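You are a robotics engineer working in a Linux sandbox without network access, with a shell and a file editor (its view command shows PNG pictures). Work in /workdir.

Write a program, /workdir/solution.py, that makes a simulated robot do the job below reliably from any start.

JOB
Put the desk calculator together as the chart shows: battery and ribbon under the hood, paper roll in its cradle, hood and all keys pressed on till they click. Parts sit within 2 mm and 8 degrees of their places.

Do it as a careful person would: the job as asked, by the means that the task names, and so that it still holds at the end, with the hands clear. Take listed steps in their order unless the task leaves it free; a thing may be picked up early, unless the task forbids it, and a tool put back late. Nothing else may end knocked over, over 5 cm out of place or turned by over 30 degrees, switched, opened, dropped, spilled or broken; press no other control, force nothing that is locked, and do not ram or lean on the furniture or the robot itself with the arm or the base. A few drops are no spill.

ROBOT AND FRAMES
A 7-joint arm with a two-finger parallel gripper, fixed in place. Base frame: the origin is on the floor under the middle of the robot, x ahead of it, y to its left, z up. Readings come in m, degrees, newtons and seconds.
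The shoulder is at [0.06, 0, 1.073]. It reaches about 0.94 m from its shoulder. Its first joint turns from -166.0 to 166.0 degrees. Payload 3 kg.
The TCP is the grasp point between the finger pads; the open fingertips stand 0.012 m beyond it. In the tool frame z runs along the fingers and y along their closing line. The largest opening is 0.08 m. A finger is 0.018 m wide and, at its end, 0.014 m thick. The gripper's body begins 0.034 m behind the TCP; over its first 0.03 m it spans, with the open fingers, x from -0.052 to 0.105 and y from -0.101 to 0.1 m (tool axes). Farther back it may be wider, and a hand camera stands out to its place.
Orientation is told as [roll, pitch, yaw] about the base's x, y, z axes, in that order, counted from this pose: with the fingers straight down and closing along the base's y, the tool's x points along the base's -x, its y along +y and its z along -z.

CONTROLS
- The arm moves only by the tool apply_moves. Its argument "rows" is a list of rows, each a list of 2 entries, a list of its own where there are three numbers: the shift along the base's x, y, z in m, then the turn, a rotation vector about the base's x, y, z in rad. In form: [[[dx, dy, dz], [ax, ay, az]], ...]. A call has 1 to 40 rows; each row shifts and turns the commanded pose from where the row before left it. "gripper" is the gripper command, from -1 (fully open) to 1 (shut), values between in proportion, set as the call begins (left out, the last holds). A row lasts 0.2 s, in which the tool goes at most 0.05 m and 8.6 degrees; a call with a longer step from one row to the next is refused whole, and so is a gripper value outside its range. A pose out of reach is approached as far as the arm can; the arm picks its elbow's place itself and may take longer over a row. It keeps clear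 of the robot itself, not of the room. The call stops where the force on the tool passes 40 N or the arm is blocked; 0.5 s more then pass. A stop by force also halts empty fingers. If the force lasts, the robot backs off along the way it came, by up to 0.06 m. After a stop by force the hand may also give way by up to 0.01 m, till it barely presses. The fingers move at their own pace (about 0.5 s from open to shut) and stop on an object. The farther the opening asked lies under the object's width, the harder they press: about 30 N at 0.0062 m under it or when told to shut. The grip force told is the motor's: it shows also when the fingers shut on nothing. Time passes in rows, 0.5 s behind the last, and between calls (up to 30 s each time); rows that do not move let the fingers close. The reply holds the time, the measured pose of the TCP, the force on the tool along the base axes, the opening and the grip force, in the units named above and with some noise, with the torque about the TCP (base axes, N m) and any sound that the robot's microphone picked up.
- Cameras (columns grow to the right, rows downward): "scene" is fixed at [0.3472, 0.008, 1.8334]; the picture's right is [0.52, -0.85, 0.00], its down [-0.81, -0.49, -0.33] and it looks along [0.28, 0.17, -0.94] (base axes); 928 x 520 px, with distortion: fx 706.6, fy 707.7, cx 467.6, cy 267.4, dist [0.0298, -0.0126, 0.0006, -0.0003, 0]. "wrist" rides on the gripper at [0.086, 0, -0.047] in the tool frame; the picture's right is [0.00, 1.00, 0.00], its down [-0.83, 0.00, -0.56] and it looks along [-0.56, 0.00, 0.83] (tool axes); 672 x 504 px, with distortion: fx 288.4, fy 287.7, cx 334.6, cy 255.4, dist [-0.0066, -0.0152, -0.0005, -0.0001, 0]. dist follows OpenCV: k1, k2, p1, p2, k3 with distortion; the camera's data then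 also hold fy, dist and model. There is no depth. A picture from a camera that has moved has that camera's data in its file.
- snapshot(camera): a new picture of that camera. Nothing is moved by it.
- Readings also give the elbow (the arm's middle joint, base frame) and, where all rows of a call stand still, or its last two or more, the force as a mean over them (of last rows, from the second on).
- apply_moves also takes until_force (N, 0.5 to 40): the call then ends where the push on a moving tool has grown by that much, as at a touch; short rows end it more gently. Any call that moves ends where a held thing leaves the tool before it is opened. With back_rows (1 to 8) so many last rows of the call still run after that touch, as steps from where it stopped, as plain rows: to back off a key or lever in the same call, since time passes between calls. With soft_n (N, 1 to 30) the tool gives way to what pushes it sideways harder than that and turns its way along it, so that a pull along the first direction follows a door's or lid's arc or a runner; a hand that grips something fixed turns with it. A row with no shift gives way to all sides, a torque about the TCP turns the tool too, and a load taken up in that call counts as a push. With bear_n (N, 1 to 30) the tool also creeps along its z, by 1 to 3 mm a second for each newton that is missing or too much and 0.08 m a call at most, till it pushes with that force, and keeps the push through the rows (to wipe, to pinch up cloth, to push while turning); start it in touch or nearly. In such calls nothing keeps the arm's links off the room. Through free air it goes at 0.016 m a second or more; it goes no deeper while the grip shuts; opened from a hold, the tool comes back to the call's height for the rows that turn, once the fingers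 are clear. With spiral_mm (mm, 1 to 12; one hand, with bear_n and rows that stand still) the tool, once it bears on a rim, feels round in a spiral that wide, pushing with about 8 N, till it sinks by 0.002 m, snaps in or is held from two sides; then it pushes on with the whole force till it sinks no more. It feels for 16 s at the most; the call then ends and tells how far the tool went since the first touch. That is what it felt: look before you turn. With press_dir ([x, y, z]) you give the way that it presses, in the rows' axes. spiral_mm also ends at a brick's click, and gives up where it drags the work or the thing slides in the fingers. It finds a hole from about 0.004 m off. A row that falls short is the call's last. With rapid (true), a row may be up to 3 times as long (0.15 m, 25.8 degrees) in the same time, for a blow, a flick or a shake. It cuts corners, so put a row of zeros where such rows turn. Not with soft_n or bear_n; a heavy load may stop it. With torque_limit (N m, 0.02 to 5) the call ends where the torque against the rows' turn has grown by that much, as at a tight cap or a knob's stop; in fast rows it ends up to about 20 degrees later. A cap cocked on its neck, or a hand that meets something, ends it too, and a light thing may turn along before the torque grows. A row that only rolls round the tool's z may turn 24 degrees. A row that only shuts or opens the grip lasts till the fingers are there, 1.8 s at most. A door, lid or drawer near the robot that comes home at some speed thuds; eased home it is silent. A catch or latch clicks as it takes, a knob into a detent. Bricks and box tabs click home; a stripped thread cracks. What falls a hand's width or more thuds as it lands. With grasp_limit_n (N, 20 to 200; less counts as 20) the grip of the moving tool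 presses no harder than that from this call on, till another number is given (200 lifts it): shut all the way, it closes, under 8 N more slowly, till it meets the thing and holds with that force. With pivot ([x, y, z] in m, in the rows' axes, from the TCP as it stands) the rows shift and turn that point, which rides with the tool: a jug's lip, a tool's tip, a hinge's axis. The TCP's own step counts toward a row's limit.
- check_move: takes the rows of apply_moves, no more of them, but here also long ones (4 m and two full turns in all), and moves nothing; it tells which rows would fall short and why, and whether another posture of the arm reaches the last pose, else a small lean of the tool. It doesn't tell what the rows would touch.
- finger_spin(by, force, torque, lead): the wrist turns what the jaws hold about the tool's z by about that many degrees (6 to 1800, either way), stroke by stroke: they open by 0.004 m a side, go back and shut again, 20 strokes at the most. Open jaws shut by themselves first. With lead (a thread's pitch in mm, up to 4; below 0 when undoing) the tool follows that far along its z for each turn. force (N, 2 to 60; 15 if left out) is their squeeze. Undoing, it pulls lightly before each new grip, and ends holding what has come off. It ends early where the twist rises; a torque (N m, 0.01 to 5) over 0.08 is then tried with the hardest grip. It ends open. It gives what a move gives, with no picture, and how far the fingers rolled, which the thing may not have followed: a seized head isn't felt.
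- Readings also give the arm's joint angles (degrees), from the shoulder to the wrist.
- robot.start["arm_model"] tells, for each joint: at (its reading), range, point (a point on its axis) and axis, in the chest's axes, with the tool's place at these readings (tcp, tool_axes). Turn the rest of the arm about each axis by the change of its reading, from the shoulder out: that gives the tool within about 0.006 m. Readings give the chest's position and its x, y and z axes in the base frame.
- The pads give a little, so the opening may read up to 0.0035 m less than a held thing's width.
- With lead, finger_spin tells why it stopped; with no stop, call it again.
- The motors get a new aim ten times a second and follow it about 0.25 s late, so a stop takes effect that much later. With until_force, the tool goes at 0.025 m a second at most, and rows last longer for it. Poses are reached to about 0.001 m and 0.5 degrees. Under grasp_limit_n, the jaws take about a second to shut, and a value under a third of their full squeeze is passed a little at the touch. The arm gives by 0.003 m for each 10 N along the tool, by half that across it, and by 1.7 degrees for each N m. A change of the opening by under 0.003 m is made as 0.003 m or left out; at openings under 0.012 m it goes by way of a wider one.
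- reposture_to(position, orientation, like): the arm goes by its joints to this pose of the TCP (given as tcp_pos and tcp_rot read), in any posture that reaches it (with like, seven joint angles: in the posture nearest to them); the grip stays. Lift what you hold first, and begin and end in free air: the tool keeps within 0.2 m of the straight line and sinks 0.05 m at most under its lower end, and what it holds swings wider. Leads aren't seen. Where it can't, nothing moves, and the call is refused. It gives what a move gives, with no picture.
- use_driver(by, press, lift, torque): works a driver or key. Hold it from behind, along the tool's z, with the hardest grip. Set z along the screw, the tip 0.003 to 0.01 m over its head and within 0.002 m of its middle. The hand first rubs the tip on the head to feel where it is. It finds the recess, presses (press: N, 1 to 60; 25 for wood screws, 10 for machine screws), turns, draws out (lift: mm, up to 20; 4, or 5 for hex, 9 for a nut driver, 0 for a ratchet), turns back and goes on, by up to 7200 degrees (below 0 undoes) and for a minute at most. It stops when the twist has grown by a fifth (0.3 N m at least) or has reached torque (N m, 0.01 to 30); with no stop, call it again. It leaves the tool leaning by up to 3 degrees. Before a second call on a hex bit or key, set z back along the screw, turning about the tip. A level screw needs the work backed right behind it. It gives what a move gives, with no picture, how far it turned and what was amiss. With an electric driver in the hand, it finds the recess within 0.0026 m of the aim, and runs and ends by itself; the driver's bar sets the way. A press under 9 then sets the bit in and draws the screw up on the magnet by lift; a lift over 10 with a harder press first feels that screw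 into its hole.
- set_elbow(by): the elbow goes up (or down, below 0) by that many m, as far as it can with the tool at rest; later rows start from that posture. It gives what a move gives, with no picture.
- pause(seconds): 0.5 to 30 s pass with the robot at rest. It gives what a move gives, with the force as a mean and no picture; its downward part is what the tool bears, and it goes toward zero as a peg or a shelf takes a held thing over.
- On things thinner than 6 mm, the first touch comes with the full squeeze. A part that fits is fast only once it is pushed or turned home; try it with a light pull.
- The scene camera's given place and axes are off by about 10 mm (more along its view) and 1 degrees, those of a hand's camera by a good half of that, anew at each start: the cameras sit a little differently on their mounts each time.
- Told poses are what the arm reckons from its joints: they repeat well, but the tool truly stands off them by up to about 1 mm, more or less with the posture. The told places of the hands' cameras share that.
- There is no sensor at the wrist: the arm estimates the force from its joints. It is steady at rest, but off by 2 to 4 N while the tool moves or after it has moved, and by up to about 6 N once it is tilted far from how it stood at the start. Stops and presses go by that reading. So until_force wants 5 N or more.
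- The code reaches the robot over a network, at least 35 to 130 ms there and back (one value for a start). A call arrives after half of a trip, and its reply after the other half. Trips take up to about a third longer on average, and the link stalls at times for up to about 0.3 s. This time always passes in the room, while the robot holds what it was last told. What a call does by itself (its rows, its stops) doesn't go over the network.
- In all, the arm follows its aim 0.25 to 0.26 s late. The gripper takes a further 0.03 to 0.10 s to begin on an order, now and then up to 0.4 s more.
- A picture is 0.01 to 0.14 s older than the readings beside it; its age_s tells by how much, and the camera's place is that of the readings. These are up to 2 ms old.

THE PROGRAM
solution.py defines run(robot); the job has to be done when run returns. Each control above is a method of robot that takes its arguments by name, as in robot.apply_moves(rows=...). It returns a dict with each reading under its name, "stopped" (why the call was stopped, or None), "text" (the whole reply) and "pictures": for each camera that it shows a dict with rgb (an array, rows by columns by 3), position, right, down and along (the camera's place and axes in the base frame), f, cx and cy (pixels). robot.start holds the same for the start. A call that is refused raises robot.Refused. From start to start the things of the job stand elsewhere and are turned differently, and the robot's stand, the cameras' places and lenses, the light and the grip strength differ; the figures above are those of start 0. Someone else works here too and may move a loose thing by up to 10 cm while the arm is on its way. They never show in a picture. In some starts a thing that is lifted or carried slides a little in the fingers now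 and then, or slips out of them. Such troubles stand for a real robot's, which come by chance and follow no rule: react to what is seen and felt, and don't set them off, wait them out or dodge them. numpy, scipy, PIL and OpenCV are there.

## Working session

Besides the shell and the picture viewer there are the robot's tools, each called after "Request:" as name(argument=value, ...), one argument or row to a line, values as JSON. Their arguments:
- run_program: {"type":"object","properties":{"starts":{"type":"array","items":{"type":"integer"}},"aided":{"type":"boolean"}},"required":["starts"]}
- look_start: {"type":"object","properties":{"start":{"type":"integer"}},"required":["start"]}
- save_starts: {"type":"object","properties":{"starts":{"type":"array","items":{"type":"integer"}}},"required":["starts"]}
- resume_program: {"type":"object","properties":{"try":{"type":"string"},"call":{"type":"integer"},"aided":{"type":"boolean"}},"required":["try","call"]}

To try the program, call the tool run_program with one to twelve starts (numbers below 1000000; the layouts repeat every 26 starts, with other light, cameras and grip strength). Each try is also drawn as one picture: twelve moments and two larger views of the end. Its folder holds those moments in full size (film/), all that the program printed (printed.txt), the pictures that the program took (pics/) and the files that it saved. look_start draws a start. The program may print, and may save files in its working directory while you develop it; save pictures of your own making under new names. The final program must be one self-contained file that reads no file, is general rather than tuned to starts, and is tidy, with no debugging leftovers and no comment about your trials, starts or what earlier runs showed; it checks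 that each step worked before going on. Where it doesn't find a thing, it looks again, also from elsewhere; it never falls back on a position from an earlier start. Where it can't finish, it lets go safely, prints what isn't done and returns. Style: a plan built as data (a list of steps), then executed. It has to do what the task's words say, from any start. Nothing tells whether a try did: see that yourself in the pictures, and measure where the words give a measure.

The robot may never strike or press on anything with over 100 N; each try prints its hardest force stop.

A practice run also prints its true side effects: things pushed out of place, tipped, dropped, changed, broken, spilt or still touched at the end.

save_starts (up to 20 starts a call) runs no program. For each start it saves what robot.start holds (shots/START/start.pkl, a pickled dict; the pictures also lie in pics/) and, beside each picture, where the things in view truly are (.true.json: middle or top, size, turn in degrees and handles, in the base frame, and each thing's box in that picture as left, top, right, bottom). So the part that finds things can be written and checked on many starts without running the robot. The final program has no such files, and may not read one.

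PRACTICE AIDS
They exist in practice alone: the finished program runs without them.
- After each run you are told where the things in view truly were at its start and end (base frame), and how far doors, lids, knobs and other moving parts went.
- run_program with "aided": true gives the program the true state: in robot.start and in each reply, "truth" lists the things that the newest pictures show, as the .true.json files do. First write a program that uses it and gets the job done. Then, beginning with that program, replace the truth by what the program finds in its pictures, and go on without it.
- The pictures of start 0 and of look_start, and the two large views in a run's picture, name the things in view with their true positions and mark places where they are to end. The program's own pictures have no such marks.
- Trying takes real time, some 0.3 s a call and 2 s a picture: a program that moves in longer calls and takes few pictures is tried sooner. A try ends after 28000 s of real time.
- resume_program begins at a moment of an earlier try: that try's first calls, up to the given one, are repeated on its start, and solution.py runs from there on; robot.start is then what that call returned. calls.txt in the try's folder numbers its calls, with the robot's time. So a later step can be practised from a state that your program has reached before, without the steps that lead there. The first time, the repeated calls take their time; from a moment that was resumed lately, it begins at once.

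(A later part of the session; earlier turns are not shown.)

```bash
cd /workdir; cat src/25_parts.py src/30_picture.py
```

```text
# ---------------------------------------------------------------- the parts (mm)

# Print as strokes: (contrast, width, "x,y x,y ... | ...") through points about the part's middle.
PRINT = {
    "7": [(-1, 1.6, "-2.6,5 2.5,4.9 | 2.4,4.2 -0.1,-0.2 -1.2,-3.7")],
    "8": [(-1, 1.5, "-0.1,5.1 2.2,4.2 2,2 -0.1,0.9 -2,2.2 -2,4.1 -0.1,5.1 | 0,0.9 1.9,0.2 2.6,-2.4 -0.1,-3.7 -2.5,-2.1 -1.7,0.2 0,0.9")],
    "9": [(-1, 1.4, "-0.1,5 2,4 2.2,1.3 0.1,0.1 -2.1,0.9 -2.1,3.9 -0.1,5 | 2.7,2.6 2.3,-1.9 -0.1,-3.6 -2.3,-2.7 | -2.2,-6 2.3,-5.9")],
    "C": [(1, 2.1, "3.5,3.4 0.9,4.8 -3.1,3.2 -3,-2.2 1.1,-3.8 3.6,-2.1")],
    "4": [(-1, 1.4, "1.6,4.8 1.6,-3.8 | 0.8,4.8 -3.2,-1 | -3.2,-1.6 3.1,-1.8")],
    "5": [(-1, 1.5, "2,4.9 -2.2,4.6 | -2.1,4.7 -2.3,0.8 | -2.3,0.8 1.6,0.9 2.5,-2.3 -0.1,-3.9 -2.4,-2.8")],
    "6": [(-1, 1.4, "0.4,1 2.1,0.2 2.4,-2.4 0.5,-3.9 -2,-2.9 -1.9,0 0.4,1 | -2.7,-1.1 -2.1,3.1 0.1,4.8 2.1,3.9 | -2.6,-6.2 2.6,-6.2")],
    "ST": [(1, 1.4, "-1.2,3.4 -4.1,4.1 -5.8,2.3 -3.4,0.9 -0.8,-0.6 -2.6,-2.7 -6,-1.7 | 1.3,3.9 6.5,3.9 | 3.8,3.9 3.8,-2.6")],
    "1": [(-1, 1.6, "0.2,4.7 0.2,-3.8 | 0,4.8 -2.3,3.9 | -2.3,-3.9 2.5,-3.9")],
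    "2": [(-1, 1.5, "-2.7,3.7 0,5 2.1,2.7 -0.5,-0.6 -2.8,-3 | -2.9,-3.6 2.3,-3.7")],
    "3": [(-1, 1.5, "-2.4,3.6 -0.5,4.7 2.3,3.5 0.6,0.3 | 0,0.6 2.6,-1.6 0.4,-4 -2.6,-2.6")],
    "ADD": [(1, 1.1, "-6.4,-0.9 -5.1,2.6 | -4.7,2.5 -3.3,-1 | -6,0.1 -3.8,-0.1 | -1.6,2.6 -1.7,-1.1 | -1.6,2.6 0.9,2.1 1.3,-0.4 -1.8,-1.1 | 3.2,2.5 3.1,-1 | 3.2,2.6 5.8,2 6,-0.5 3,-1")],
    "0": [(-1, 1.6, "0.1,4.9 2.3,3.1 2.1,-2 0.3,-3.7 -1.9,-2.4 -2.3,2.8 0.1,4.9")],
    "00": [(1, 1.6, "-3.6,4.3 -1.8,3 -1.7,-1.6 -3.6,-3.2 -5.7,-1.6 -5.6,3.1 -3.6,4.3 | 3.6,4.3 5.4,3.1 5.5,-1.6 3.6,-3.2 1.5,-1.6 1.7,3.1 3.6,4.3")],
    "battery": [(-1, 1.8, "-5.3,5.7 -3.3,4.3 -3.3,1.7 -5.2,0.4 -7.8,1 -8.1,4.5 -5.3,5.7 | -2.8,2.9 -3.2,-2 -5.8,-3.8 -8.1,-2.8 | 0.4,5.7 3.8,-3.6 | 8,5.6 4.7,-3.6"),
                (-1, 11, "-14,18 14,18"), (-0.3, 2.6, "-9.3,-12.1 9.3,-12.1")],
    "ribbon": [(0.16, 16, "0,1 0.1,1"), (0.4, 4.6, "0,1 0.1,1"), (1, 3.5, "-10.7,16.25 10.7,16.25"), (1, 3.5, "-10.7,19.75 10.7,19.75"), (0.2, 4, "-10,-15.5 10,-15.5")],
    "hood": [(1, 54, "0,-34 0,34")],
    "roll": [(1, 50, "-7,0 7,0")],
}


def drawn(strokes, points, blur):
    """The shade of a print at points of its face."""
    flat, shade = points[:, :2] / MM, np.zeros(len(points))
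    for contrast, width, paths in strokes:
        distance = np.full(len(points), np.inf)
        for path in paths.split("|"):
            knots = np.array([knot.split(",") for knot in path.split()], float)
            ends = "periodic" if (knots[0] == knots[-1]).all() else "natural"
            curve = CubicSpline(np.linspace(0, 1, len(knots)), knots, bc_type=ends)(np.linspace(0, 1, 80))
            distance = np.minimum(distance, cKDTree(curve).query(flat)[0])
        shade += contrast * (ndtr((width / 2 - distance) / blur) - ndtr((-width / 2 - distance) / blur))
    return shade


DISC = grid(np.arange(-8, 9), np.arange(-8, 9), [0])
DISC = DISC[np.linalg.norm(DISC, axis=1) < 8.3]
TURNS = np.arange(0, 360, 10)
# The turns that lay a part on each of its faces: upright, on a side, upside down.
FACES = [pose(), pose(roll=90), pose(roll=-90), pose(pitch=90), pose(pitch=-90), pose(roll=180)]


def face_of(frame):
    """The face that a part in this pose lies on."""
    return int(np.argmax([face[2, :3] @ frame[2, :3] for face in FACES]))


class Part:
    """A part; its frame lies in the middle of its underside, and has the calculator's axes when it is seated."""
    printed = True
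    tint = (0.2, 0.5, 0.3)    # the mix of red, green and blue that shows its print best, also under glare
    rounding = 1.5 * MM
    coarseness = 1.0          # mm between the points of the disc that it is recognised by
    turns = (0, 180)          # turns that leave its outline as it is
    slips = ()                # by how much a fit of its outline is apt to be off
    depths = (9 * MM, 9 * MM)  # how far the fingers reach down its sides, closing along its y and along its x
    least_depth = np.inf      # how far they must reach down at least, where there is no room for more
    closings = (90,)          # the hand's turns from which it can be seated
    entry = 8 * MM            # height over its seat from which it is guided
    rest = 0.0                # height at which it lies before it is pressed
    let_go = 2 * MM           # greatest height at which it may be let go
    play = 2 * MM             # how far it may slide in the fingers and still be seated
    clicks = False
    firmness = 10.0           # N
    plainness = 0.66          # the share of its outline that shows in any surroundings

    def __init__(self, name, size, seat):
        self.name, self.size, self.seat = name, np.array(size) * MM, pose(*np.array(seat) * MM)
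        self.height, self.middle = self.size[2], pose(z=self.size[2] / 2)
        self.box = Box((-size[0] / 2, -size[1] / 2, 0), (size[0] / 2, size[1] / 2, size[2]))
        self.skin = self.box.points(4 * MM)
        self.hull = self.corners()
        self.face = self.print_points()
        self.shades = drawn(PRINT[name], self.face, 0.6)
        disc = DISC * self.coarseness * MM
        self.templates = normalised(np.float32([drawn(PRINT[name], carry(pose(yaw=-turn), disc), 0.8 * self.coarseness)
                                                for turn in TURNS]))

    def corners(self):
        return self.box.corners(self.rounding)

    def print_points(self):
        x, y = self.size[:2] / 2 - 2 * MM
        return grid(np.linspace(-x, x, 19), np.linspace(-y, y, 31), [self.height])

    def lying_on(self, face):
        """The part's pose when it lies on that face over the origin, and its size along the axes then."""
        size = np.abs(FACES[face][:3, :3]) @ self.size
        return pose(z=size[2] / 2) @ FACES[face] @ inv(self.middle), size


class Battery(Part):
    tint, coarseness = (0.3, 0.7, -0.9), 1.3


class Ribbon(Part):
    tint, coarseness = (0.56, -0.85, 0.59), 1.3


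class Key(Part):
    depths, least_depth = (5 * MM, 5 * MM), 3.3 * MM
    closings = (0, 90)
    entry, rest, let_go = 9 * MM, 1 * MM, 7 * MM
    clicks, firmness = True, 36.0

    def __init__(self, name, x, y, wide=18.7, long=18.7):
        super().__init__(name, (wide, long, 14.1), (x, y, 41))
        if wide == long:
            self.turns = (0, 90, 180, 270)

    def print_points(self):
        axis = np.linspace(-7.2, 7.2, 19) * MM
        return grid(axis, axis, [self.height])


class Hood(Part):
    printed, coarseness = False, 9.0
    slips = (pose(y=-9 * MM), pose(y=9 * MM))
    depths = (14 * MM, 14 * MM)
    rest, let_go = 1 * MM, 4 * MM
    clicks, firmness, plainness = True, 36.0, 0.53


class Roll(Part):
    printed, coarseness, rounding = False, 5.5, 0.0
    slips = (pose(yaw=45), pose(yaw=90), pose(yaw=135))
    depths = (28 * MM, 16 * MM)
    entry, let_go, play, firmness = 17 * MM, 4 * MM, 3 * MM, 0.0

    def corners(self):
        length, radius = self.size[:2] / 2
        return np.array([(end, radius * np.cos(angle), radius * (1 + np.sin(angle)))
                         for end in (-length, length) for angle in np.radians(np.arange(0, 360, 10))])


# In the chart's order; the keys so that nearly each one has room for the fingers on two opposite sides.
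PARTS = [Battery("battery", (26.4, 44.7, 17.9), (65, -66.7, 36.2)),
         Ribbon("ribbon", (29.4, 43.2, 17.9), (65, -13, 36.2)),
         Hood("hood", (50.7, 114.3, 26.7), (65, -40, 36)),
         Roll("roll", (57, 45, 45), (65, 66, 39.5)),
         Key("1", -81, -53), Key("2", -53, -53), Key("0", -67, -81, wide=46.7), Key("ADD", 3, -67, long=46.7),
         Key("00", -25, -81), Key("C", 3, 3), Key("9", -25, 3), Key("ST", 3, -25), Key("7", -81, 3),
         Key("8", -53, 3), Key("4", -81, -25), Key("6", -25, -25), Key("3", -25, -53), Key("5", -53, -25)]

# ---------------------------------------------------------------- pictures

# Colour axes in which the desk's grain and shadows count for little.
OFF_WOOD = np.float32([[0.22, 0.17, 0.11], [-0.44, 0.0, 0.90], [-0.50, 0.83, -0.24]]).T
OFF_PLASTIC = np.float32(0.7 * np.eye(3))


class Picture:
    """A picture with its camera; mount corrects the camera's told place."""

    def __init__(self, data, mount=np.eye(4), hand=()):
        self.rgb = np.asarray(data["rgb"], np.float32)
        self.focus = np.array([data["f"], data.get("fy", data["f"])])
        self.centre = np.array([data["cx"], data["cy"]])
        self.lens = data.get("dist", np.zeros(5))
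        self.told = np.eye(4)
        self.told[:3, :3] = Rotation.from_matrix(np.c_[data["right"], data["down"], data["along"]]).as_matrix()
        self.told[:3, 3] = data["position"]
        self.hand = hand
        self.remount(mount)

    @property
    def greyness(self):
        return (self.rgb[..., 2] - self.rgb[..., 0]) / (self.rgb.sum(2) + 30)

    def remount(self, mount):
        self.frame = self.told @ mount
        self.eye = self.frame[:3, 3]

    def project(self, points):
        """The pixels of points in the base frame; far outside the picture for those out of view."""
        local = (points - self.eye) @ self.frame[:3, :3]
        depth = np.maximum(local[..., 2], 1e-6)
        x, y = local[..., 0] / depth, local[..., 1] / depth
        k1, k2, p1, p2, k3 = self.lens
        r = np.minimum(x * x + y * y, 2.6)
        bend = 1 + r * (k1 + r * (k2 + r * k3)) + 2 * np.clip(p1 * y + p2 * x, -0.1, 0.1)
        return np.clip(np.stack([x * bend + p2 * r, y * bend + p1 * r], -1) * self.focus + self.centre, -9e3, 9e3)

    def sees(self, points, covers=(), margin=1 * MM):
        """Which points are in the picture, and covered neither by the hand nor by the given boxes."""
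        pixels = self.project(points)
        seen = ((pixels > 4) & (pixels < np.array(self.rgb.shape[1::-1]) - 5)).all(-1)
        for box in [*self.hand, *covers]:
            seen[seen] = ~box.hides(self.eye, points[seen], margin)
        return seen

    def read(self, image, points):
        return interpolate(image, self.project(points))


def interpolate(image, pixels):
    """The values of an image between its pixels."""
    pixels = np.clip(pixels, 0, np.array(image.shape[1::-1]) - 1.001)
    column, row = pixels[..., 0].astype(int), pixels[..., 1].astype(int)
    a, b = (pixels[..., 0] - column).astype(np.float32), (pixels[..., 1] - row).astype(np.float32)
    if image.ndim == 3:
        a, b = a[..., None], b[..., None]
    return ((image[row, column] * (1 - a) + image[row, column + 1] * a) * (1 - b)
            + (image[row + 1, column] * (1 - a) + image[row + 1, column + 1] * a) * b)


def blurred(image, sigma):
    return cv2.GaussianBlur(image, (0, 0), sigma)


def search(picture, image, pattern, centre, reach, step, yaws, covers=()):
    """Slide and turn a pattern of points and values over the desk; gives the pose at which it correlates best."""
    points, values = pattern
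    half, rim = int(reach / step), int(np.linalg.norm(points[:, :2], axis=1).max() / step) + 1
    axis = np.arange(-half - rim, half + rim + 1) * step
    heights, layer_of = np.unique(points[:, 2], return_inverse=True)
    layers = []
    for height in heights:
        floor = centre + grid(axis, axis, [height])
        seen = picture.sees(floor, covers)
        layer = picture.read(image, floor)
        layer[~seen] = layer[seen].mean() if seen.any() else 0
        layers.append(layer.reshape(len(axis), len(axis)))
    squares = [layer * layer for layer in layers]
    weights, size = normalised(values).astype(np.float32), 2 * half + 1
    floor_variance = len(points) * (0.15 * image.std()) ** 2
    best = (-1.0, None)
    for yaw in yaws:
        total, square, match = np.zeros((3, size, size), np.float32)
        cells = np.round(carry(pose(yaw=yaw), points)[:, :2] / step).astype(int) + rim
        for (i, j), k, weight in zip(cells, layer_of, weights):
            window = np.s_[i:i + size, j:j + size]
            total += layers[k][window]
            square += squares[k][window]
            match += layers[k][window] * weight
        score = match / np.sqrt(np.maximum(square - total * total / len(points), 0) + floor_variance)
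        i, j = np.unravel_index(score.argmax(), score.shape)
        if score[i, j] > best[0]:
            best = (float(score[i, j]), pose(*(centre + [(i - half) * step, (j - half) * step, 0]), yaw))
    return best[1]


def polish(pictures, images, pattern, start, covers=()):
    """Move a pattern on the desk to where it correlates best with several pictures."""
    points, values = pattern
    seen = [picture.sees(carry(start, points), covers) for picture in pictures]
    used = [(picture, image, points[s], normalised(values[s]), s.mean())
            for picture, image, s in zip(pictures, images, seen) if s.mean() > 0.3]
    if not used:
        return 0.0, start

    def moved(p):
        return start @ pose(p[0] * MM, p[1] * MM, 0, p[2])

    def misfit(p):
        scores = [normalised(picture.read(image, carry(moved(p), own))) @ wanted
                  for picture, image, own, wanted, _ in used]
        return -np.average(scores, weights=[entry[-1] for entry in used])

    options = {"initial_simplex": np.r_[np.zeros((1, 3)), 4 * np.eye(3)], "xatol": 0.1, "fatol": 1e-3}
    result = minimize(misfit, np.zeros(3), method="Nelder-Mead", options=options)
    return -result.fun, moved(result.x)


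def spot_calculator(picture, near, reach, step, yaws, covered=(), covers=()):
    """The rough pose of the light deck with its dark key plate and bay, but for the places that parts cover."""
    points = grid(np.arange(-101.5, 103, 7), np.arange(-100, 36, 7), [37]) * MM
    for box in covered:
        points = points[box.distance(points) > 9 * MM]
    pattern = points, 1.0 - ((PLATE.distance(points) < 1 * MM) | (BAY.distance(points) < 0))
    image = blurred(picture.rgb[..., 0], 1.5)
    score, frame = polish([picture], [image], pattern, search(picture, image, pattern, near, reach, step, yaws, covers), covers)
    return frame if score > 0.6 else None


def spot_chart(pictures, near, covers=()):
    """How well the chart's print, facing the robot, is seen in its darker surroundings, and the chart's pose."""
    flat = grid(np.arange(-231, 232, 14), np.arange(7, 325, 16), [0])
    values = np.full(len(flat), 0.3)
    for (left, bottom, right, top), value in CHART_PRINT:
        values[((flat[:, :2] > (left, bottom)) & (flat[:, :2] < (right, top))).all(1)] = value
    pattern, images = (carry(CHART.frame, flat * MM), values), [blurred(picture.rgb[..., 2], 3.5) for picture in pictures]
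    guesses = [search(picture, image, pattern, near, 0.4, 0.009, azimuth(near) + np.arange(-150, -29, 4), covers)
               for picture, image in zip(pictures, images)]
    _, frame = max((polish(pictures, images, pattern, guess, covers) for guess in guesses), key=lambda fit: fit[0])
    return polish(pictures, images, pattern, frame, covers)
```

```bash
cd /workdir; cat src/35_edges.py src/40_sight.py src/45_strays.py
```

```text
# ---------------------------------------------------------------- exact fits


@dataclass
class Edges:
    """Points on a thing's outline (in its own frame), and where a picture shows them."""
    picture: Picture
    points: np.ndarray
    pixels: np.ndarray
    normals: np.ndarray
    expected: int

    def misfit(self, frame):
        return ((self.picture.project(carry(frame, self.points)) - self.pixels) * self.normals).sum(1)


def along(start, end, spacing, skip):
    length = np.linalg.norm(end - start)
    count = int((length - 2 * skip) / spacing)
    return start + unit(end - start) * np.linspace(skip, length - skip, max(count, 0))[:, None]


def outline(picture, frame, corners, rounding, spacing):
    """Points, tangents and outward directions on the outline of a convex thing with rounded edges."""
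    eye = carry(inv(frame), picture.eye)
    local = carry(inv(picture.frame) @ frame, corners)
    flat = local[:, :2] / np.maximum(local[:, 2:], 1e-3)
    ring = corners[cv2.convexHull(flat.astype(np.float32), returnPoints=False)[:, 0]]
    found = []
    for start, end in zip(ring, np.roll(ring, -1, 0)):
        outward = unit(np.cross(end - start, start - eye))
        outward *= np.sign(outward @ (start - corners.mean(0)))
        points = along(start, end, spacing, spacing / 2) if np.linalg.norm(end - start) > 2 * spacing else [(start + end) / 2]
        found += [(point + rounding * outward, unit(end - start), outward) for point in points]
    return np.array(found).reshape(-1, 3, 3).transpose(1, 0, 2)


def find_edges(picture, image, frame, rim, reach, covers=(), least=8.0):
    """Look across an expected outline for the strongest step: in a grey image, dark inside to light outside."""
    points, tangents, outward = rim
    seen = picture.sees(carry(frame, points), covers)
    points, tangents, outward = points[seen], tangents[seen], outward[seen]
    pixels = picture.project(carry(frame, points))
    tangent = unit(picture.project(carry(frame, points + tangents * MM / 10)) - pixels)
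    normal = tangent[:, ::-1] * [-1, 1]
    normal *= np.sign(((picture.project(carry(frame, points + outward * MM / 10)) - pixels) * normal).sum(1))[:, None]
    offsets = np.arange(-reach - 1, reach + 1.01, 0.25)
    line = pixels[:, None] + normal[:, None] * offsets[:, None]
    profile = sum(interpolate(image, line + side * tangent[:, None]) for side in (-1.2, 0, 1.2)) / 3
    slope, offsets = profile[:, 8:] - profile[:, :-8], offsets[4:-4]
    strength = np.linalg.norm(slope, axis=2) if image.ndim == 3 else np.maximum(slope, 0)
    peak = (strength[:, 1:-1] >= strength[:, :-2]) & (strength[:, 1:-1] >= strength[:, 2:])
    merit = peak * strength[:, 1:-1] * np.exp(-0.5 * (offsets[1:-1] / reach) ** 2)
    index, best = np.arange(len(points)), merit.argmax(1) + 1
    around = np.clip(best[:, None] + np.arange(-4, 5), 0, len(offsets) - 1)
    crest = np.maximum(strength[index[:, None], around] - 0.7 * strength[index, best][:, None], 0) + 1e-9
    offset = (crest * offsets[around]).sum(1) / crest.sum(1)
    good = merit[index, best - 1] > least
    return Edges(picture, points[good], (pixels + normal * offset[:, None])[good], normal[good], len(points))


def softened(misfit, scale):
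    """Residuals whose squares grow only slowly for outliers."""
    return np.sign(misfit) * np.sqrt(np.log1p((misfit / scale) ** 2))


def agreement(edges, frame):
    """The share of the expected edge points that lie where the pose has them, and their number."""
    hits = sum(int((np.abs(e.misfit(frame)) < 1.0).sum()) for e in edges)
    return hits / max(sum(e.expected for e in edges), 1), hits


def calculator_edges(picture, frame, reach, covered, covers=()):
    """The dark outlines of the key plate and, while it is bare, of the bay."""
    covers = [box.at(frame) for box in (*covered, *DISPLAY, CRADLE)] + list(covers)
    red = picture.rgb[..., 0]
    plate = outline(picture, frame, PLATE.corners(), 0, 4 * MM)
    edges = [find_edges(picture, red, frame, plate, reach, covers + [BAY.at(frame)], 14)]
    if not any(box.distance(BAY.corners()).max() < 1 * MM for box in covered):
        edges.append(find_edges(picture, red, frame, outline(picture, frame, BAY.corners(), 0, 6 * MM), reach, covers, 14))
    return edges


def fit_calculator(pictures, start, covered=(), covers=(), reaches=(8, 4, 2)):
    """The calculator's pose from its edges; also the share and number of edge points that agree."""
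    step, leeway = np.zeros(6), np.array([0.02, 0.02, 0.001, 0.001, 0.001, 0.1])
    for reach in reaches:
        edges = [e for p in pictures for e in calculator_edges(p, start @ twist(step), reach, covered, covers)]

        def residuals(p):
            misfit = np.concatenate([e.misfit(start @ twist(p)) for e in edges])
            return np.r_[softened(misfit, reach / 4), p / leeway]

        step = least_squares(residuals, step, x_scale=leeway, max_nfev=25).x
    frame = start @ twist(step)
    return (frame, *agreement(edges, frame))


def fit_mount(pictures, starts, mount):
    """How the hand's camera really sits, and the calculator's pose, from several views of the calculator."""
    leeway = np.r_[[0.01] * 3, [0.02] * 3, 0.05, 0.05, 0.0005, 0.1]
    edges = [calculator_edges(picture, frame, 2, ()) for picture, frame in zip(pictures, starts)]
    x, y, yaw = *starts[0][:2, 3], yaw_of(starts[0])

    def frame_of(p):
        return pose(x + p[6], y + p[7], NOMINAL_DESK + p[8], yaw + np.degrees(p[9]))

    def residuals(p):
        for picture in pictures:
            picture.remount(twist(p[:6]))
        return np.concatenate([e.misfit(frame_of(p)) for own in edges for e in own])

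    found = np.r_[untwist(mount), np.zeros(4)]
    for scale in (8, 2, 0.6):
        found = least_squares(lambda p: np.r_[softened(residuals(p), scale) / 3, p / leeway], found, x_scale=leeway).x
    for picture in pictures:
        picture.remount(twist(found[:6]))
    return twist(found[:6]), frame_of(found)

# ---------------------------------------------------------------- finding the parts

ON_DESK = np.array([0.01, 0.01, 0.0005, 0.003, 0.003, 0.3])
ON_SEAT = np.array([0.005, 0.005, 0.0005, 0.02, 0.02, 0.1])
WIDE_REACHES = (14, 8, 4, 2, 1.5)


@dataclass
class Sighting:
    part: Part
    frame: np.ndarray
    score: float


def propose(picture, parts, covers, desk):
    """Poses on the desk at which a picture looks like one of the parts, the likeliest first."""
    found, middle = [], picture.eye[:2] + 0.1 * unit(picture.frame[:2, 2])
    for kind in {type(part) for part in parts}:
        group = [part for part in parts if type(part) is kind]
        step, level = kind.coarseness * MM, desk + group[0].height * (1 if kind.printed else 0.5)
        axis = np.arange(-0.22 - 9 * step, 0.22 + 9 * step, step)
        floor = grid(middle[0] + axis, middle[1] + axis, [level])
        image = picture.rgb @ np.float32(kind.tint) if kind.printed else picture.greyness
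        layer = blurred(picture.read(image, floor).reshape(len(axis), -1), 0.5)
        mean = cv2.blur(layer, (11, 11))
        spread = np.sqrt(np.maximum(cv2.blur(layer * layer, (11, 11)) - mean * mean, 0))
        cells = np.argwhere(spread[8:-8, 8:-8] > (0.09 * mean[8:-8, 8:-8] + 2 if kind.printed else 0.005)) + 8
        places = floor.reshape(len(axis), -1, 3)[tuple(cells.T)]
        seen = picture.sees(places, covers) & (np.linalg.norm(places[:, :2] - picture.eye[:2], axis=1) < 0.27)
        cells, places = cells[seen], places[seen]
        patches = normalised(layer[cells[:, :1] + DISC[:, 0], cells[:, 1:] + DISC[:, 1]])
        for part in group if len(cells) else []:
            match = patches @ part.templates.T
            best = match.max(1)
            for _ in range(3):
                k = best.argmax()
                if best[k] > 0.6:
                    found.append(Sighting(part, pose(*places[k, :2], desk, TURNS[match[k].argmax()]), float(best[k])))
                best[np.linalg.norm(places - places[k], axis=1) < part.size.min()] = 0
    return sorted(found, key=lambda sighting: -sighting.score)


class Print:
    """A part's print as one picture should show it, apart from the uneven light on its face."""

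    def __init__(self, picture, part, frame, covers):
        seen = picture.sees(carry(frame, part.face), covers)
        self.picture, self.points, self.visible = picture, part.face[seen], seen.mean() > 0.5
        self.image = picture.rgb @ np.float32(part.tint)
        if self.visible:
            x, y = self.points[:, :2].T / MM
            self.light = np.linalg.qr(np.c_[np.ones(len(x)), x, y, x * x, x * y, y * y])[0]
            self.wanted = self.evened(part.shades[seen])

    def evened(self, shades):
        return unit(shades - self.light @ (shades @ self.light))

    def shown(self, frame):
        return self.evened(self.picture.read(self.image, carry(frame, self.points)))


def print_match(pictures, part, frame, covers=()):
    """How well the pictures show the part's print at this pose; glare in one of them counts for little."""
    prints = [Print(picture, part, frame, covers) for picture in pictures]
    matches = [own.shown(frame) @ own.wanted for own in prints if own.visible] or [0.0]
    return (np.mean(matches) + max(matches)) / 2


def fit_part(pictures, part, start, covers=(), leeway=ON_DESK, reaches=(5, 2.5, 1.5), with_print=True):
    """The pose that fits a part's outline and print best, and the share of its outline that agrees."""
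    prints = [Print(picture, part, start, covers) for picture in pictures if part.printed and with_print]
    step, leeway = np.zeros(7), np.r_[leeway, 0.4]  # the last unknown: by how many pixels blur swells the outline
    widths = np.minimum(leeway, [0.1 * MM] * 3 + [0.005] * 3 + [0.1])
    colours = OFF_WOOD if carry(start, part.hull)[:, 2].min() < NOMINAL_DESK + 0.02 else OFF_PLASTIC
    images = [cv2.transform(picture.rgb, colours.T) for picture in pictures]
    for reach in reaches:
        frame = start @ twist(step[:6])
        edges = [find_edges(picture, image, frame,
                            outline(picture, frame, part.hull, part.rounding, part.size.sum() / 30), reach, covers)
                 for picture, image in zip(pictures, images)]

        def residuals(p):
            moved = start @ twist(p[:6])
            outlines = [softened(e.misfit(moved) + p[6], max(reach / 4, 0.5)) for e in edges]
            shades = [8 * (own.shown(moved) - own.wanted) for own in prints if own.visible]
            return np.concatenate([*outlines, *shades, p / leeway])

        def slopes(p):
            here = residuals(p)
            return np.stack([(residuals(p + change) - here) / change.sum() for change in np.diag(widths)], 1)

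        step = least_squares(residuals, step, slopes, x_scale=leeway, max_nfev=8, xtol=1e-3).x
    frame = start @ twist(step[:6])
    return frame, agreement(edges, frame)[0]


def best_views(pictures, part, frame, covers, count=3):
    """The nearest pictures that show most of the part."""
    corners = carry(raised(frame, 2 * MM), part.hull)
    good = [picture for picture in pictures if picture.sees(corners, covers).mean() > 0.6]
    return sorted(good, key=lambda picture: np.linalg.norm(picture.eye - frame[:3, 3]))[:count]


def examine(pictures, part, frame, covers):
    """Fit a part near a rough pose, read which one it is and how it is turned, and score the fit."""
    views = best_views(pictures, part, frame, covers)
    if not views:
        return Sighting(part, frame, 0.0)
    if not part.printed:
        fits = [fit_part(views, part, frame, covers, reaches=WIDE_REACHES)]
        fits += [fit_part(views, part, fits[0][0] @ slip, covers, reaches=WIDE_REACHES) for slip in part.slips]
        return Sighting(part, *max(fits, key=lambda fit: fit[1]))

    def match(option):
        return print_match(views, *option, covers)

    if not isinstance(part, Key):
        _, frame = max(((part, frame @ pose(yaw=turn)) for turn in TURNS), key=match)
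    frame, _ = fit_part(views, part, frame, covers, reaches=(5, 2.5), with_print=False)
    alike = [other for other in PARTS if (other.size == part.size).all()]
    part, frame = max(((other, frame @ pose(yaw=turn)) for other in alike for turn in part.turns), key=match)
    frame, share = fit_part(views, part, frame, covers, reaches=(2.5, 1.5))
    return Sighting(part, frame, np.sqrt(max(match((part, frame)), 0) * share))

# ---------------------------------------------------------------- finding a part that lies anyhow

CUBE_TURNS = [twist(np.r_[0, 0, 0, turn]) for turn in Rotation.create_group("O").as_rotvec()]
ANYHOW = np.array([0.01, 0.01, 0.01, 0.2, 0.2, 0.2])
DIRECTIONS = 8
FLAT = [FACES[3], FACES[1], FACES[0]]
LEANING = [*(way_up @ pose(**{axis: angle}) for way_up, axis in ((FACES[0], "roll"), (FACES[0], "pitch"), (FACES[1], "yaw"))
             for angle in (30, 60)), pose(pitch=35, roll=45)]


def edge_maps(picture):
    """For each of several directions, how clearly an edge runs that way near each pixel."""
    image = blurred(picture.rgb @ OFF_WOOD, 0.9)
    dx, dy = cv2.Sobel(image, -1, 1, 0) / 8, cv2.Sobel(image, -1, 0, 1) / 8
    across = np.array([np.linalg.norm(dy * np.cos(angle) - dx * np.sin(angle), axis=2)
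                       for angle in np.arange(DIRECTIONS) * np.pi / DIRECTIONS], np.float32)
    ceiling = cv2.dilate(across.max(0), np.ones((5, 5))) + 1.5
    clearness = np.maximum(across - 1.2 * np.roll(across, DIRECTIONS // 2, 0), 0) / ceiling
    return np.float16([blurred(cv2.dilate(layer, np.ones((3, 3))), 1.5) for layer in clearness])


@lru_cache(maxsize=None)
def edge_pieces(part):
    """Short pieces of a part's edges: their places from its middle, their spans, and the faces on either side."""
    hull, pieces = ConvexHull(part.hull), []
    normals = hull.equations[:, :3]
    for (face, corner), other in np.ndenumerate(hull.neighbors):
        if face < other and normals[face] @ normals[other] < 0.999:
            start, end = part.hull[np.delete(hull.simplices[face], corner)]
            count = int(8 * np.linalg.norm(end - start) / part.size.sum()) + 1
            first = start + part.rounding * unit(normals[face] + normals[other]) - part.middle[:3, 3]
            pieces += [(first + (end - start) * (k + 0.5) / count, (end - start) / count, normals[face], normals[other])
                       for k in range(count)]
    return np.array(pieces).transpose(1, 0, 2)


def outline_scores(picture, maps, part, turn, middles):
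    """How well the picture's edges follow the outline of the turned part, for many places of its middle."""
    places, spans, left, right = edge_pieces(part) @ turn[:3, :3].T
    to_eye = picture.eye - middles
    on_outline = (to_eye @ left.T > (places * left).sum(1)) != (to_eye @ right.T > (places * right).sum(1))
    which, piece = np.nonzero(on_outline)
    ends = [picture.project(middles[which] + (places + side * spans)[piece]) for side in (-0.5, 0.5)]
    run = ends[1] - ends[0]
    column, row = np.clip((ends[0] + ends[1]) / 2 + 0.5, 0, np.array(maps.shape[:0:-1]) - 1).astype(int).T
    direction = np.round(np.arctan2(run[:, 1], run[:, 0]) * DIRECTIONS / np.pi).astype(int) % DIRECTIONS
    length = np.hypot(*run.T)
    return np.bincount(which, maps[direction, row, column] * length) / np.bincount(which, length)


def sweep(pictures, part, ways_up, resting_places, covers):
    """The poses at which the part's outline fits the pictures best; resting_places gives middles for a height."""
    maps, found = [edge_maps(picture) for picture in pictures], []
    kinds = {round(np.abs(way_up[2, :3]) @ part.size, 4): way_up for way_up in ways_up}
    for height, way_up in kinds.items():
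        middles = resting_places(height)
        seen = np.array([picture.sees(middles + UP * height / 2, covers, 0)
                         & (np.linalg.norm(middles - picture.eye, axis=1) < 0.36) for picture in pictures])
        middles, seen = middles[seen.sum(0) > 1], seen[:, seen.sum(0) > 1]
        sides = np.abs(way_up[:2, :3]) @ part.size
        span = 360 if np.abs(way_up[2, :3]).max() < 0.99 else 180 if np.ptp(sides) > MM else 90
        for yaw in np.arange(0, span, np.clip(600 * MM / sides.sum(), 6, 15)):
            turn = pose(yaw=yaw) @ way_up
            total, count = np.full(len(middles), 0.3), np.ones(len(middles))
            for picture, own_maps, own in zip(pictures, maps, seen):
                hopeful = np.flatnonzero(own & (total / count > 0.27))
                for batch in np.array_split(hopeful, len(hopeful) // 4000 + 1):
                    total[batch] += outline_scores(picture, own_maps, part, turn, middles[batch])
                count[hopeful] += 1
            scores = total / count
            found += [Sighting(part, pose(*middles[k]) @ turn @ inv(part.middle), scores[k]) for k in np.argsort(-scores)[:30]]
    best = []
    for guess in sorted(found, key=lambda sighting: -sighting.score):
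        rivals = [other for other in best if apart(other.frame @ part.middle, guess.frame @ part.middle) < part.size.min() / 2]
        if len(rivals) <= len(ways_up) // 2 and all(other.frame[2, :3] @ guess.frame[2, :3] < 0.99 for other in rivals):
            best.append(guess)
        if len(best) == 20:
            break
    return best


def fit_anyhow(pictures, part, frame, covers):
    """Fit a part in any attitude, and tell by its print which way round it lies."""
    views = best_views(pictures, part, frame, covers, 5)
    if len(views) < 2:
        return Sighting(part, frame, 0.0)
    frame, share = max((fit_part(views, part, frame, covers, ANYHOW, reaches, with_print=False)
                        for reaches in ((4, 2.5, 1.5), (8, 5, 2.5, 1.5))), key=lambda fit: fit[1])
    options = [frame @ part.middle @ turn @ inv(part.middle) for turn in CUBE_TURNS
               if np.allclose(np.abs(turn[:3, :3]) @ part.size, part.size)]

    def merit(option):
        if not part.printed:
            return option[2, 2]
        face = carry(option, part.face)
        facing = [view for view in views
                  if unit(view.eye - face.mean(0)) @ option[:3, 2] > 0.25 and view.sees(face, covers).mean() > 0.7]
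        return print_match(facing, part, option, covers) if facing else 0.45

    return Sighting(part, max(options, key=merit), share)
```

```bash
cd /workdir; cat src/50_arm.py src/80_plan.py
```

```text
# ---------------------------------------------------------------- the arm

ROW_DECIMALS = 4  # the robot takes a row no finer than this


class Trouble(Exception):
    """A step did not go as planned."""


class Missing(Trouble):
    """A part is nowhere to be seen."""


def hand_at(point, yaw, pitch=0.0):
    """A tool pose with the fingers down, then leant about their closing line."""
    return pose(*point, yaw, pitch) @ FINGERS_DOWN


def lean_of(tool):
    """The rotation vector that tips the fingers from straight down to where they point."""
    return unit(np.cross(-UP, tool[:3, 2])) * np.arccos(np.clip(-tool[2, 2], -1, 1))


def heading(tool):
    return yaw_of(twist(np.r_[0, 0, 0, -lean_of(tool)]) @ tool)


def wrist_turn(tool):
    """The tool's heading counted from the arm's own direction, within the last joint's sweep."""
    return (heading(tool) - azimuth(tool[:3, 3]) + 135) % 360 - 135


def reachable(tool):
    """Whether the arm gets to a pose with its elbow up, its wrist bent down and travel left in its last joint."""
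    flange, fingers = carry(tool, [0, 0, -HAND_LENGTH]) - SHOULDER, tool[:3, 2]
    forearm = flange * [1, 1, 0]
    for _ in range(3):
        outward = unit(forearm - fingers * (forearm @ fingers))
        wrist = flange - WRIST_OFFSET * outward
        span, ahead = np.linalg.norm(wrist), unit(wrist * [1, 1, 0])
        droop = np.arccos(min((span ** 2 + FOREARM ** 2 - UPPER_ARM ** 2) / (2 * span * FOREARM), 1))
        slope = np.arcsin(wrist[2] / span) - droop - FOREARM_KINK
        forearm = ahead * np.cos(slope) + UP * np.sin(slope)
    bend = fingers @ (ahead * np.sin(slope) - UP * np.cos(slope))
    last_joint = (np.degrees(np.arctan2(-outward @ tool[:3, 1], -outward @ tool[:3, 0])) + 135) % 360 - 135
    return (0.22 < span < 0.712 and bend > 0.4 * abs(fingers @ np.cross(UP, ahead)) + 0.03
            and all(-105 < turn < 195 for turn in (last_joint, wrist_turn(tool))))


def way(start, goal, stride=0.04):
    """Tool poses on the straight line to the goal, turning the way that the wrist allows."""
    swing = (azimuth(goal[:3, 3]) - azimuth(start[:3, 3]) + 180) % 360 - 180
    turn = wrist_turn(goal) - wrist_turn(start) + swing
    first, last = np.r_[start[:3, 3], lean_of(start)], np.r_[goal[:3, 3], lean_of(goal)]
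    shift, tip = np.linalg.norm((last - first).reshape(2, 3), axis=1)
    count = int(max(shift / stride, np.hypot(turn, np.degrees(tip)) / 7.5)) + 1
    return [twist(first + (last - first) * s) @ hand_at((0, 0, 0), heading(start) + turn * s)
            for s in np.arange(1, count + 1) / count]


class Arm:
    """The robot's controls, in terms of tool poses; aim is the pose that the robot was last told.

    A touch shifts the robot's aim; doubt weighs what is not known of it against the scatter of a reached pose.
    """

    def __init__(self, robot):
        self.robot, self.state, self.mount, self.clicked = robot, robot.start, np.eye(4), False
        self.aim, self.doubt = self.tool, 1.0

    @property
    def tool(self):
        result = pose(*self.state["tcp_pos"])
        result[:3, :3] = Rotation.from_euler("xyz", self.state["tcp_rot"], degrees=True).as_matrix()
        return result @ FINGERS_DOWN

    @property
    def opening(self):
        return self.state["width"]

    @property
    def force(self):
        return np.array(self.state.get("mean force", self.state["force"]))

    def follow(self, path, opening=None, **options):
        """One call of the robot, with a row for each pose; gives why it was stopped, if it was."""
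        rows, told = [], self.aim
        for there in path:
            shift = np.round(there[:3, 3] - told[:3, 3], ROW_DECIMALS)
            turn = np.round(Rotation.from_matrix(there[:3, :3] @ told[:3, :3].T).as_rotvec(), ROW_DECIMALS)
            rows.append([shift.tolist(), turn.tolist()])
            told = pose(*shift + told[:3, 3]) @ twist(np.r_[0, 0, 0, turn]) @ pose(*-told[:3, 3]) @ told
        if opening is not None:
            options["gripper"] = float(np.clip(1 - 2 * opening / FULL_OPENING, -1, 1))
        try:
            self.state = self.robot.apply_moves(rows=rows, **options)
        except self.robot.Refused as refusal:
            raise Trouble(f"a move was refused: {refusal}")
        self.clicked |= any(sound in str(self.state.get("heard", "")) for sound in ("snap", "click"))
        stopped = self.state["stopped"]
        if not stopped:
            self.aim = told
        elif "row's line" in stopped:
            nearest = min(path, key=lambda there: np.linalg.norm(there[:3, 3] - self.tool[:3, 3]))
            self.aim, self.doubt = raised(nearest, self.tool[2, 3] - nearest[2, 3]), 2.0
        else:
            self.aim, self.doubt = self.tool, 1.0
        return stopped

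    def path(self, goals, stride):
        poses = [self.aim]
        for goal in goals:
            if np.abs(goal - poses[-1]).max() > 1e-4:
                poses += way(poses[-1], goal, stride)
        return poses[1:] or poses

    def move(self, *goals, opening=None, stride=0.04, settle=1):
        """Go through the poses in free air and come to rest."""
        start, path = self.aim, self.path(goals, stride)
        for _ in range(3):
            self.pass_through(path + path[-1:] * settle, opening)
            if np.linalg.norm(self.force) > 14:
                self.pass_through(self.path([start, *path][::-1][:4], stride))
                raise Trouble("the hand met something")
            error = untwist(inv(self.aim) @ self.tool)
            miss = np.linalg.norm(error[:3])
            if miss < 2.5 * MM:
                self.doubt /= 1 + self.doubt
                self.aim = self.aim @ twist(self.doubt * error)
                return
            self.pass_through([self.aim] * 2)
            self.aim, self.doubt = self.tool, 1.0
            if miss > 12 * MM:
                break
            path = self.path(goals[-1:], stride)
        raise Trouble("the arm fell short of a pose")

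    def pass_through(self, path, opening=None):
        for first in range(0, len(path), 40):
            stopped = self.follow(path[first:first + 40], opening)
            if stopped:
                raise Trouble(f"a move was stopped: {stopped}")

    def feel(self, goal, force=7.0, stride=3 * MM):
        """Go gently to the pose, or till something is touched; gives the height that is left."""
        path = self.path([goal], stride)[:39]
        self.follow(path + path[-1:], until_force=force)
        return self.tool[2, 3] - goal[2, 3]

    def feel_round(self):
        """Bear lightly on what is touched and circle till the held thing sinks in."""
        self.follow([self.aim] * 3, bear_n=6, spiral_mm=3)
        self.aim, self.doubt = self.tool, 1.0

    def bear_down(self, depth, side_force):
        """Push on by so much, yielding to what pushes the tool sideways."""
        path = self.path([pose(*side_force * 0.1 * MM, -depth) @ self.aim], 1.1 * MM)
        return self.follow(path + path[-1:] * 2)

    @property
    def askew(self):
        """Whether the elbow has wandered so far sideways that joints may run out of travel."""
        return abs(self.state["joint angles"][2]) > 30

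    def straighten(self):
        """Bring the elbow back over the shoulder, with the tool ending where it is."""
        like = [azimuth(self.aim[:3, 3]), 10, 0, self.state["joint angles"][3], 0, 55, -wrist_turn(self.aim)]
        try:
            self.state = self.robot.reposture_to(position=self.state["tcp_pos"], orientation=self.state["tcp_rot"],
                                                 like=[float(angle) for angle in like])
        except self.robot.Refused as refusal:
            raise Trouble(f"a change of posture was refused: {refusal}")
        self.aim, self.doubt = self.tool, 1.0

    def set_opening(self, opening):
        self.follow([self.aim], opening)

    def look(self):
        data = self.robot.snapshot(camera="wrist")["pictures"]["wrist"]
        hand = finger_boxes(self.opening + 1 * MM) + HAND_BODY[:1]
        return Picture(data, self.mount, [box.at(self.tool) for box in hand])

    def overview(self):
        return Picture(self.robot.snapshot(camera="scene")["pictures"]["scene"])


# ---------------------------------------------------------------- the plan

ATTEMPTS, ROUNDS = 5, 2


@dataclass(frozen=True)
class Step:
    """A line of the plan; nothing after a vital step is begun till that has worked."""
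    task: str
    action: object
    arguments: tuple = ()
    vital: bool = True


PLAN = [
    Step("find the calculator", Job.find_calculator),
    Step("measure how the hand's camera sits", Job.calibrate),
    Step("find the chart", Job.find_chart),
    Step("find the parts", Job.survey),
    *[Step(f"fit the {part.name}", Job.install, (part,), vital=isinstance(part, (Battery, Ribbon))) for part in PARTS],
    Step("look the calculator over", Job.review),
]


def attempt(task, action, *arguments):
    """Run an action; gives the trouble that it met, if any."""
    try:
        action(*arguments)
    except (Trouble, ValueError, LookupError, cv2.error) as trouble:
        print(f"{task}: {trouble}")
        return trouble
    return None


def carry_out(step, job):
    for _ in range(ATTEMPTS):
        trouble = attempt(step.task, step.action, job, *step.arguments)
        if trouble is None:
            return True
        if isinstance(attempt("get clear", job.recover) or trouble, Missing):
            break
    return False


def run(robot):
    job, waiting = Job(robot), list(PLAN)
    for _ in range(ROUNDS):
        for step in list(waiting):
            if carry_out(step, job):
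                waiting.remove(step)
            elif step.vital:
                break
    attempt("withdraw", job.withdraw)
    print("Not done: " + "; ".join(step.task for step in waiting) if waiting else "The calculator is put together.")
```

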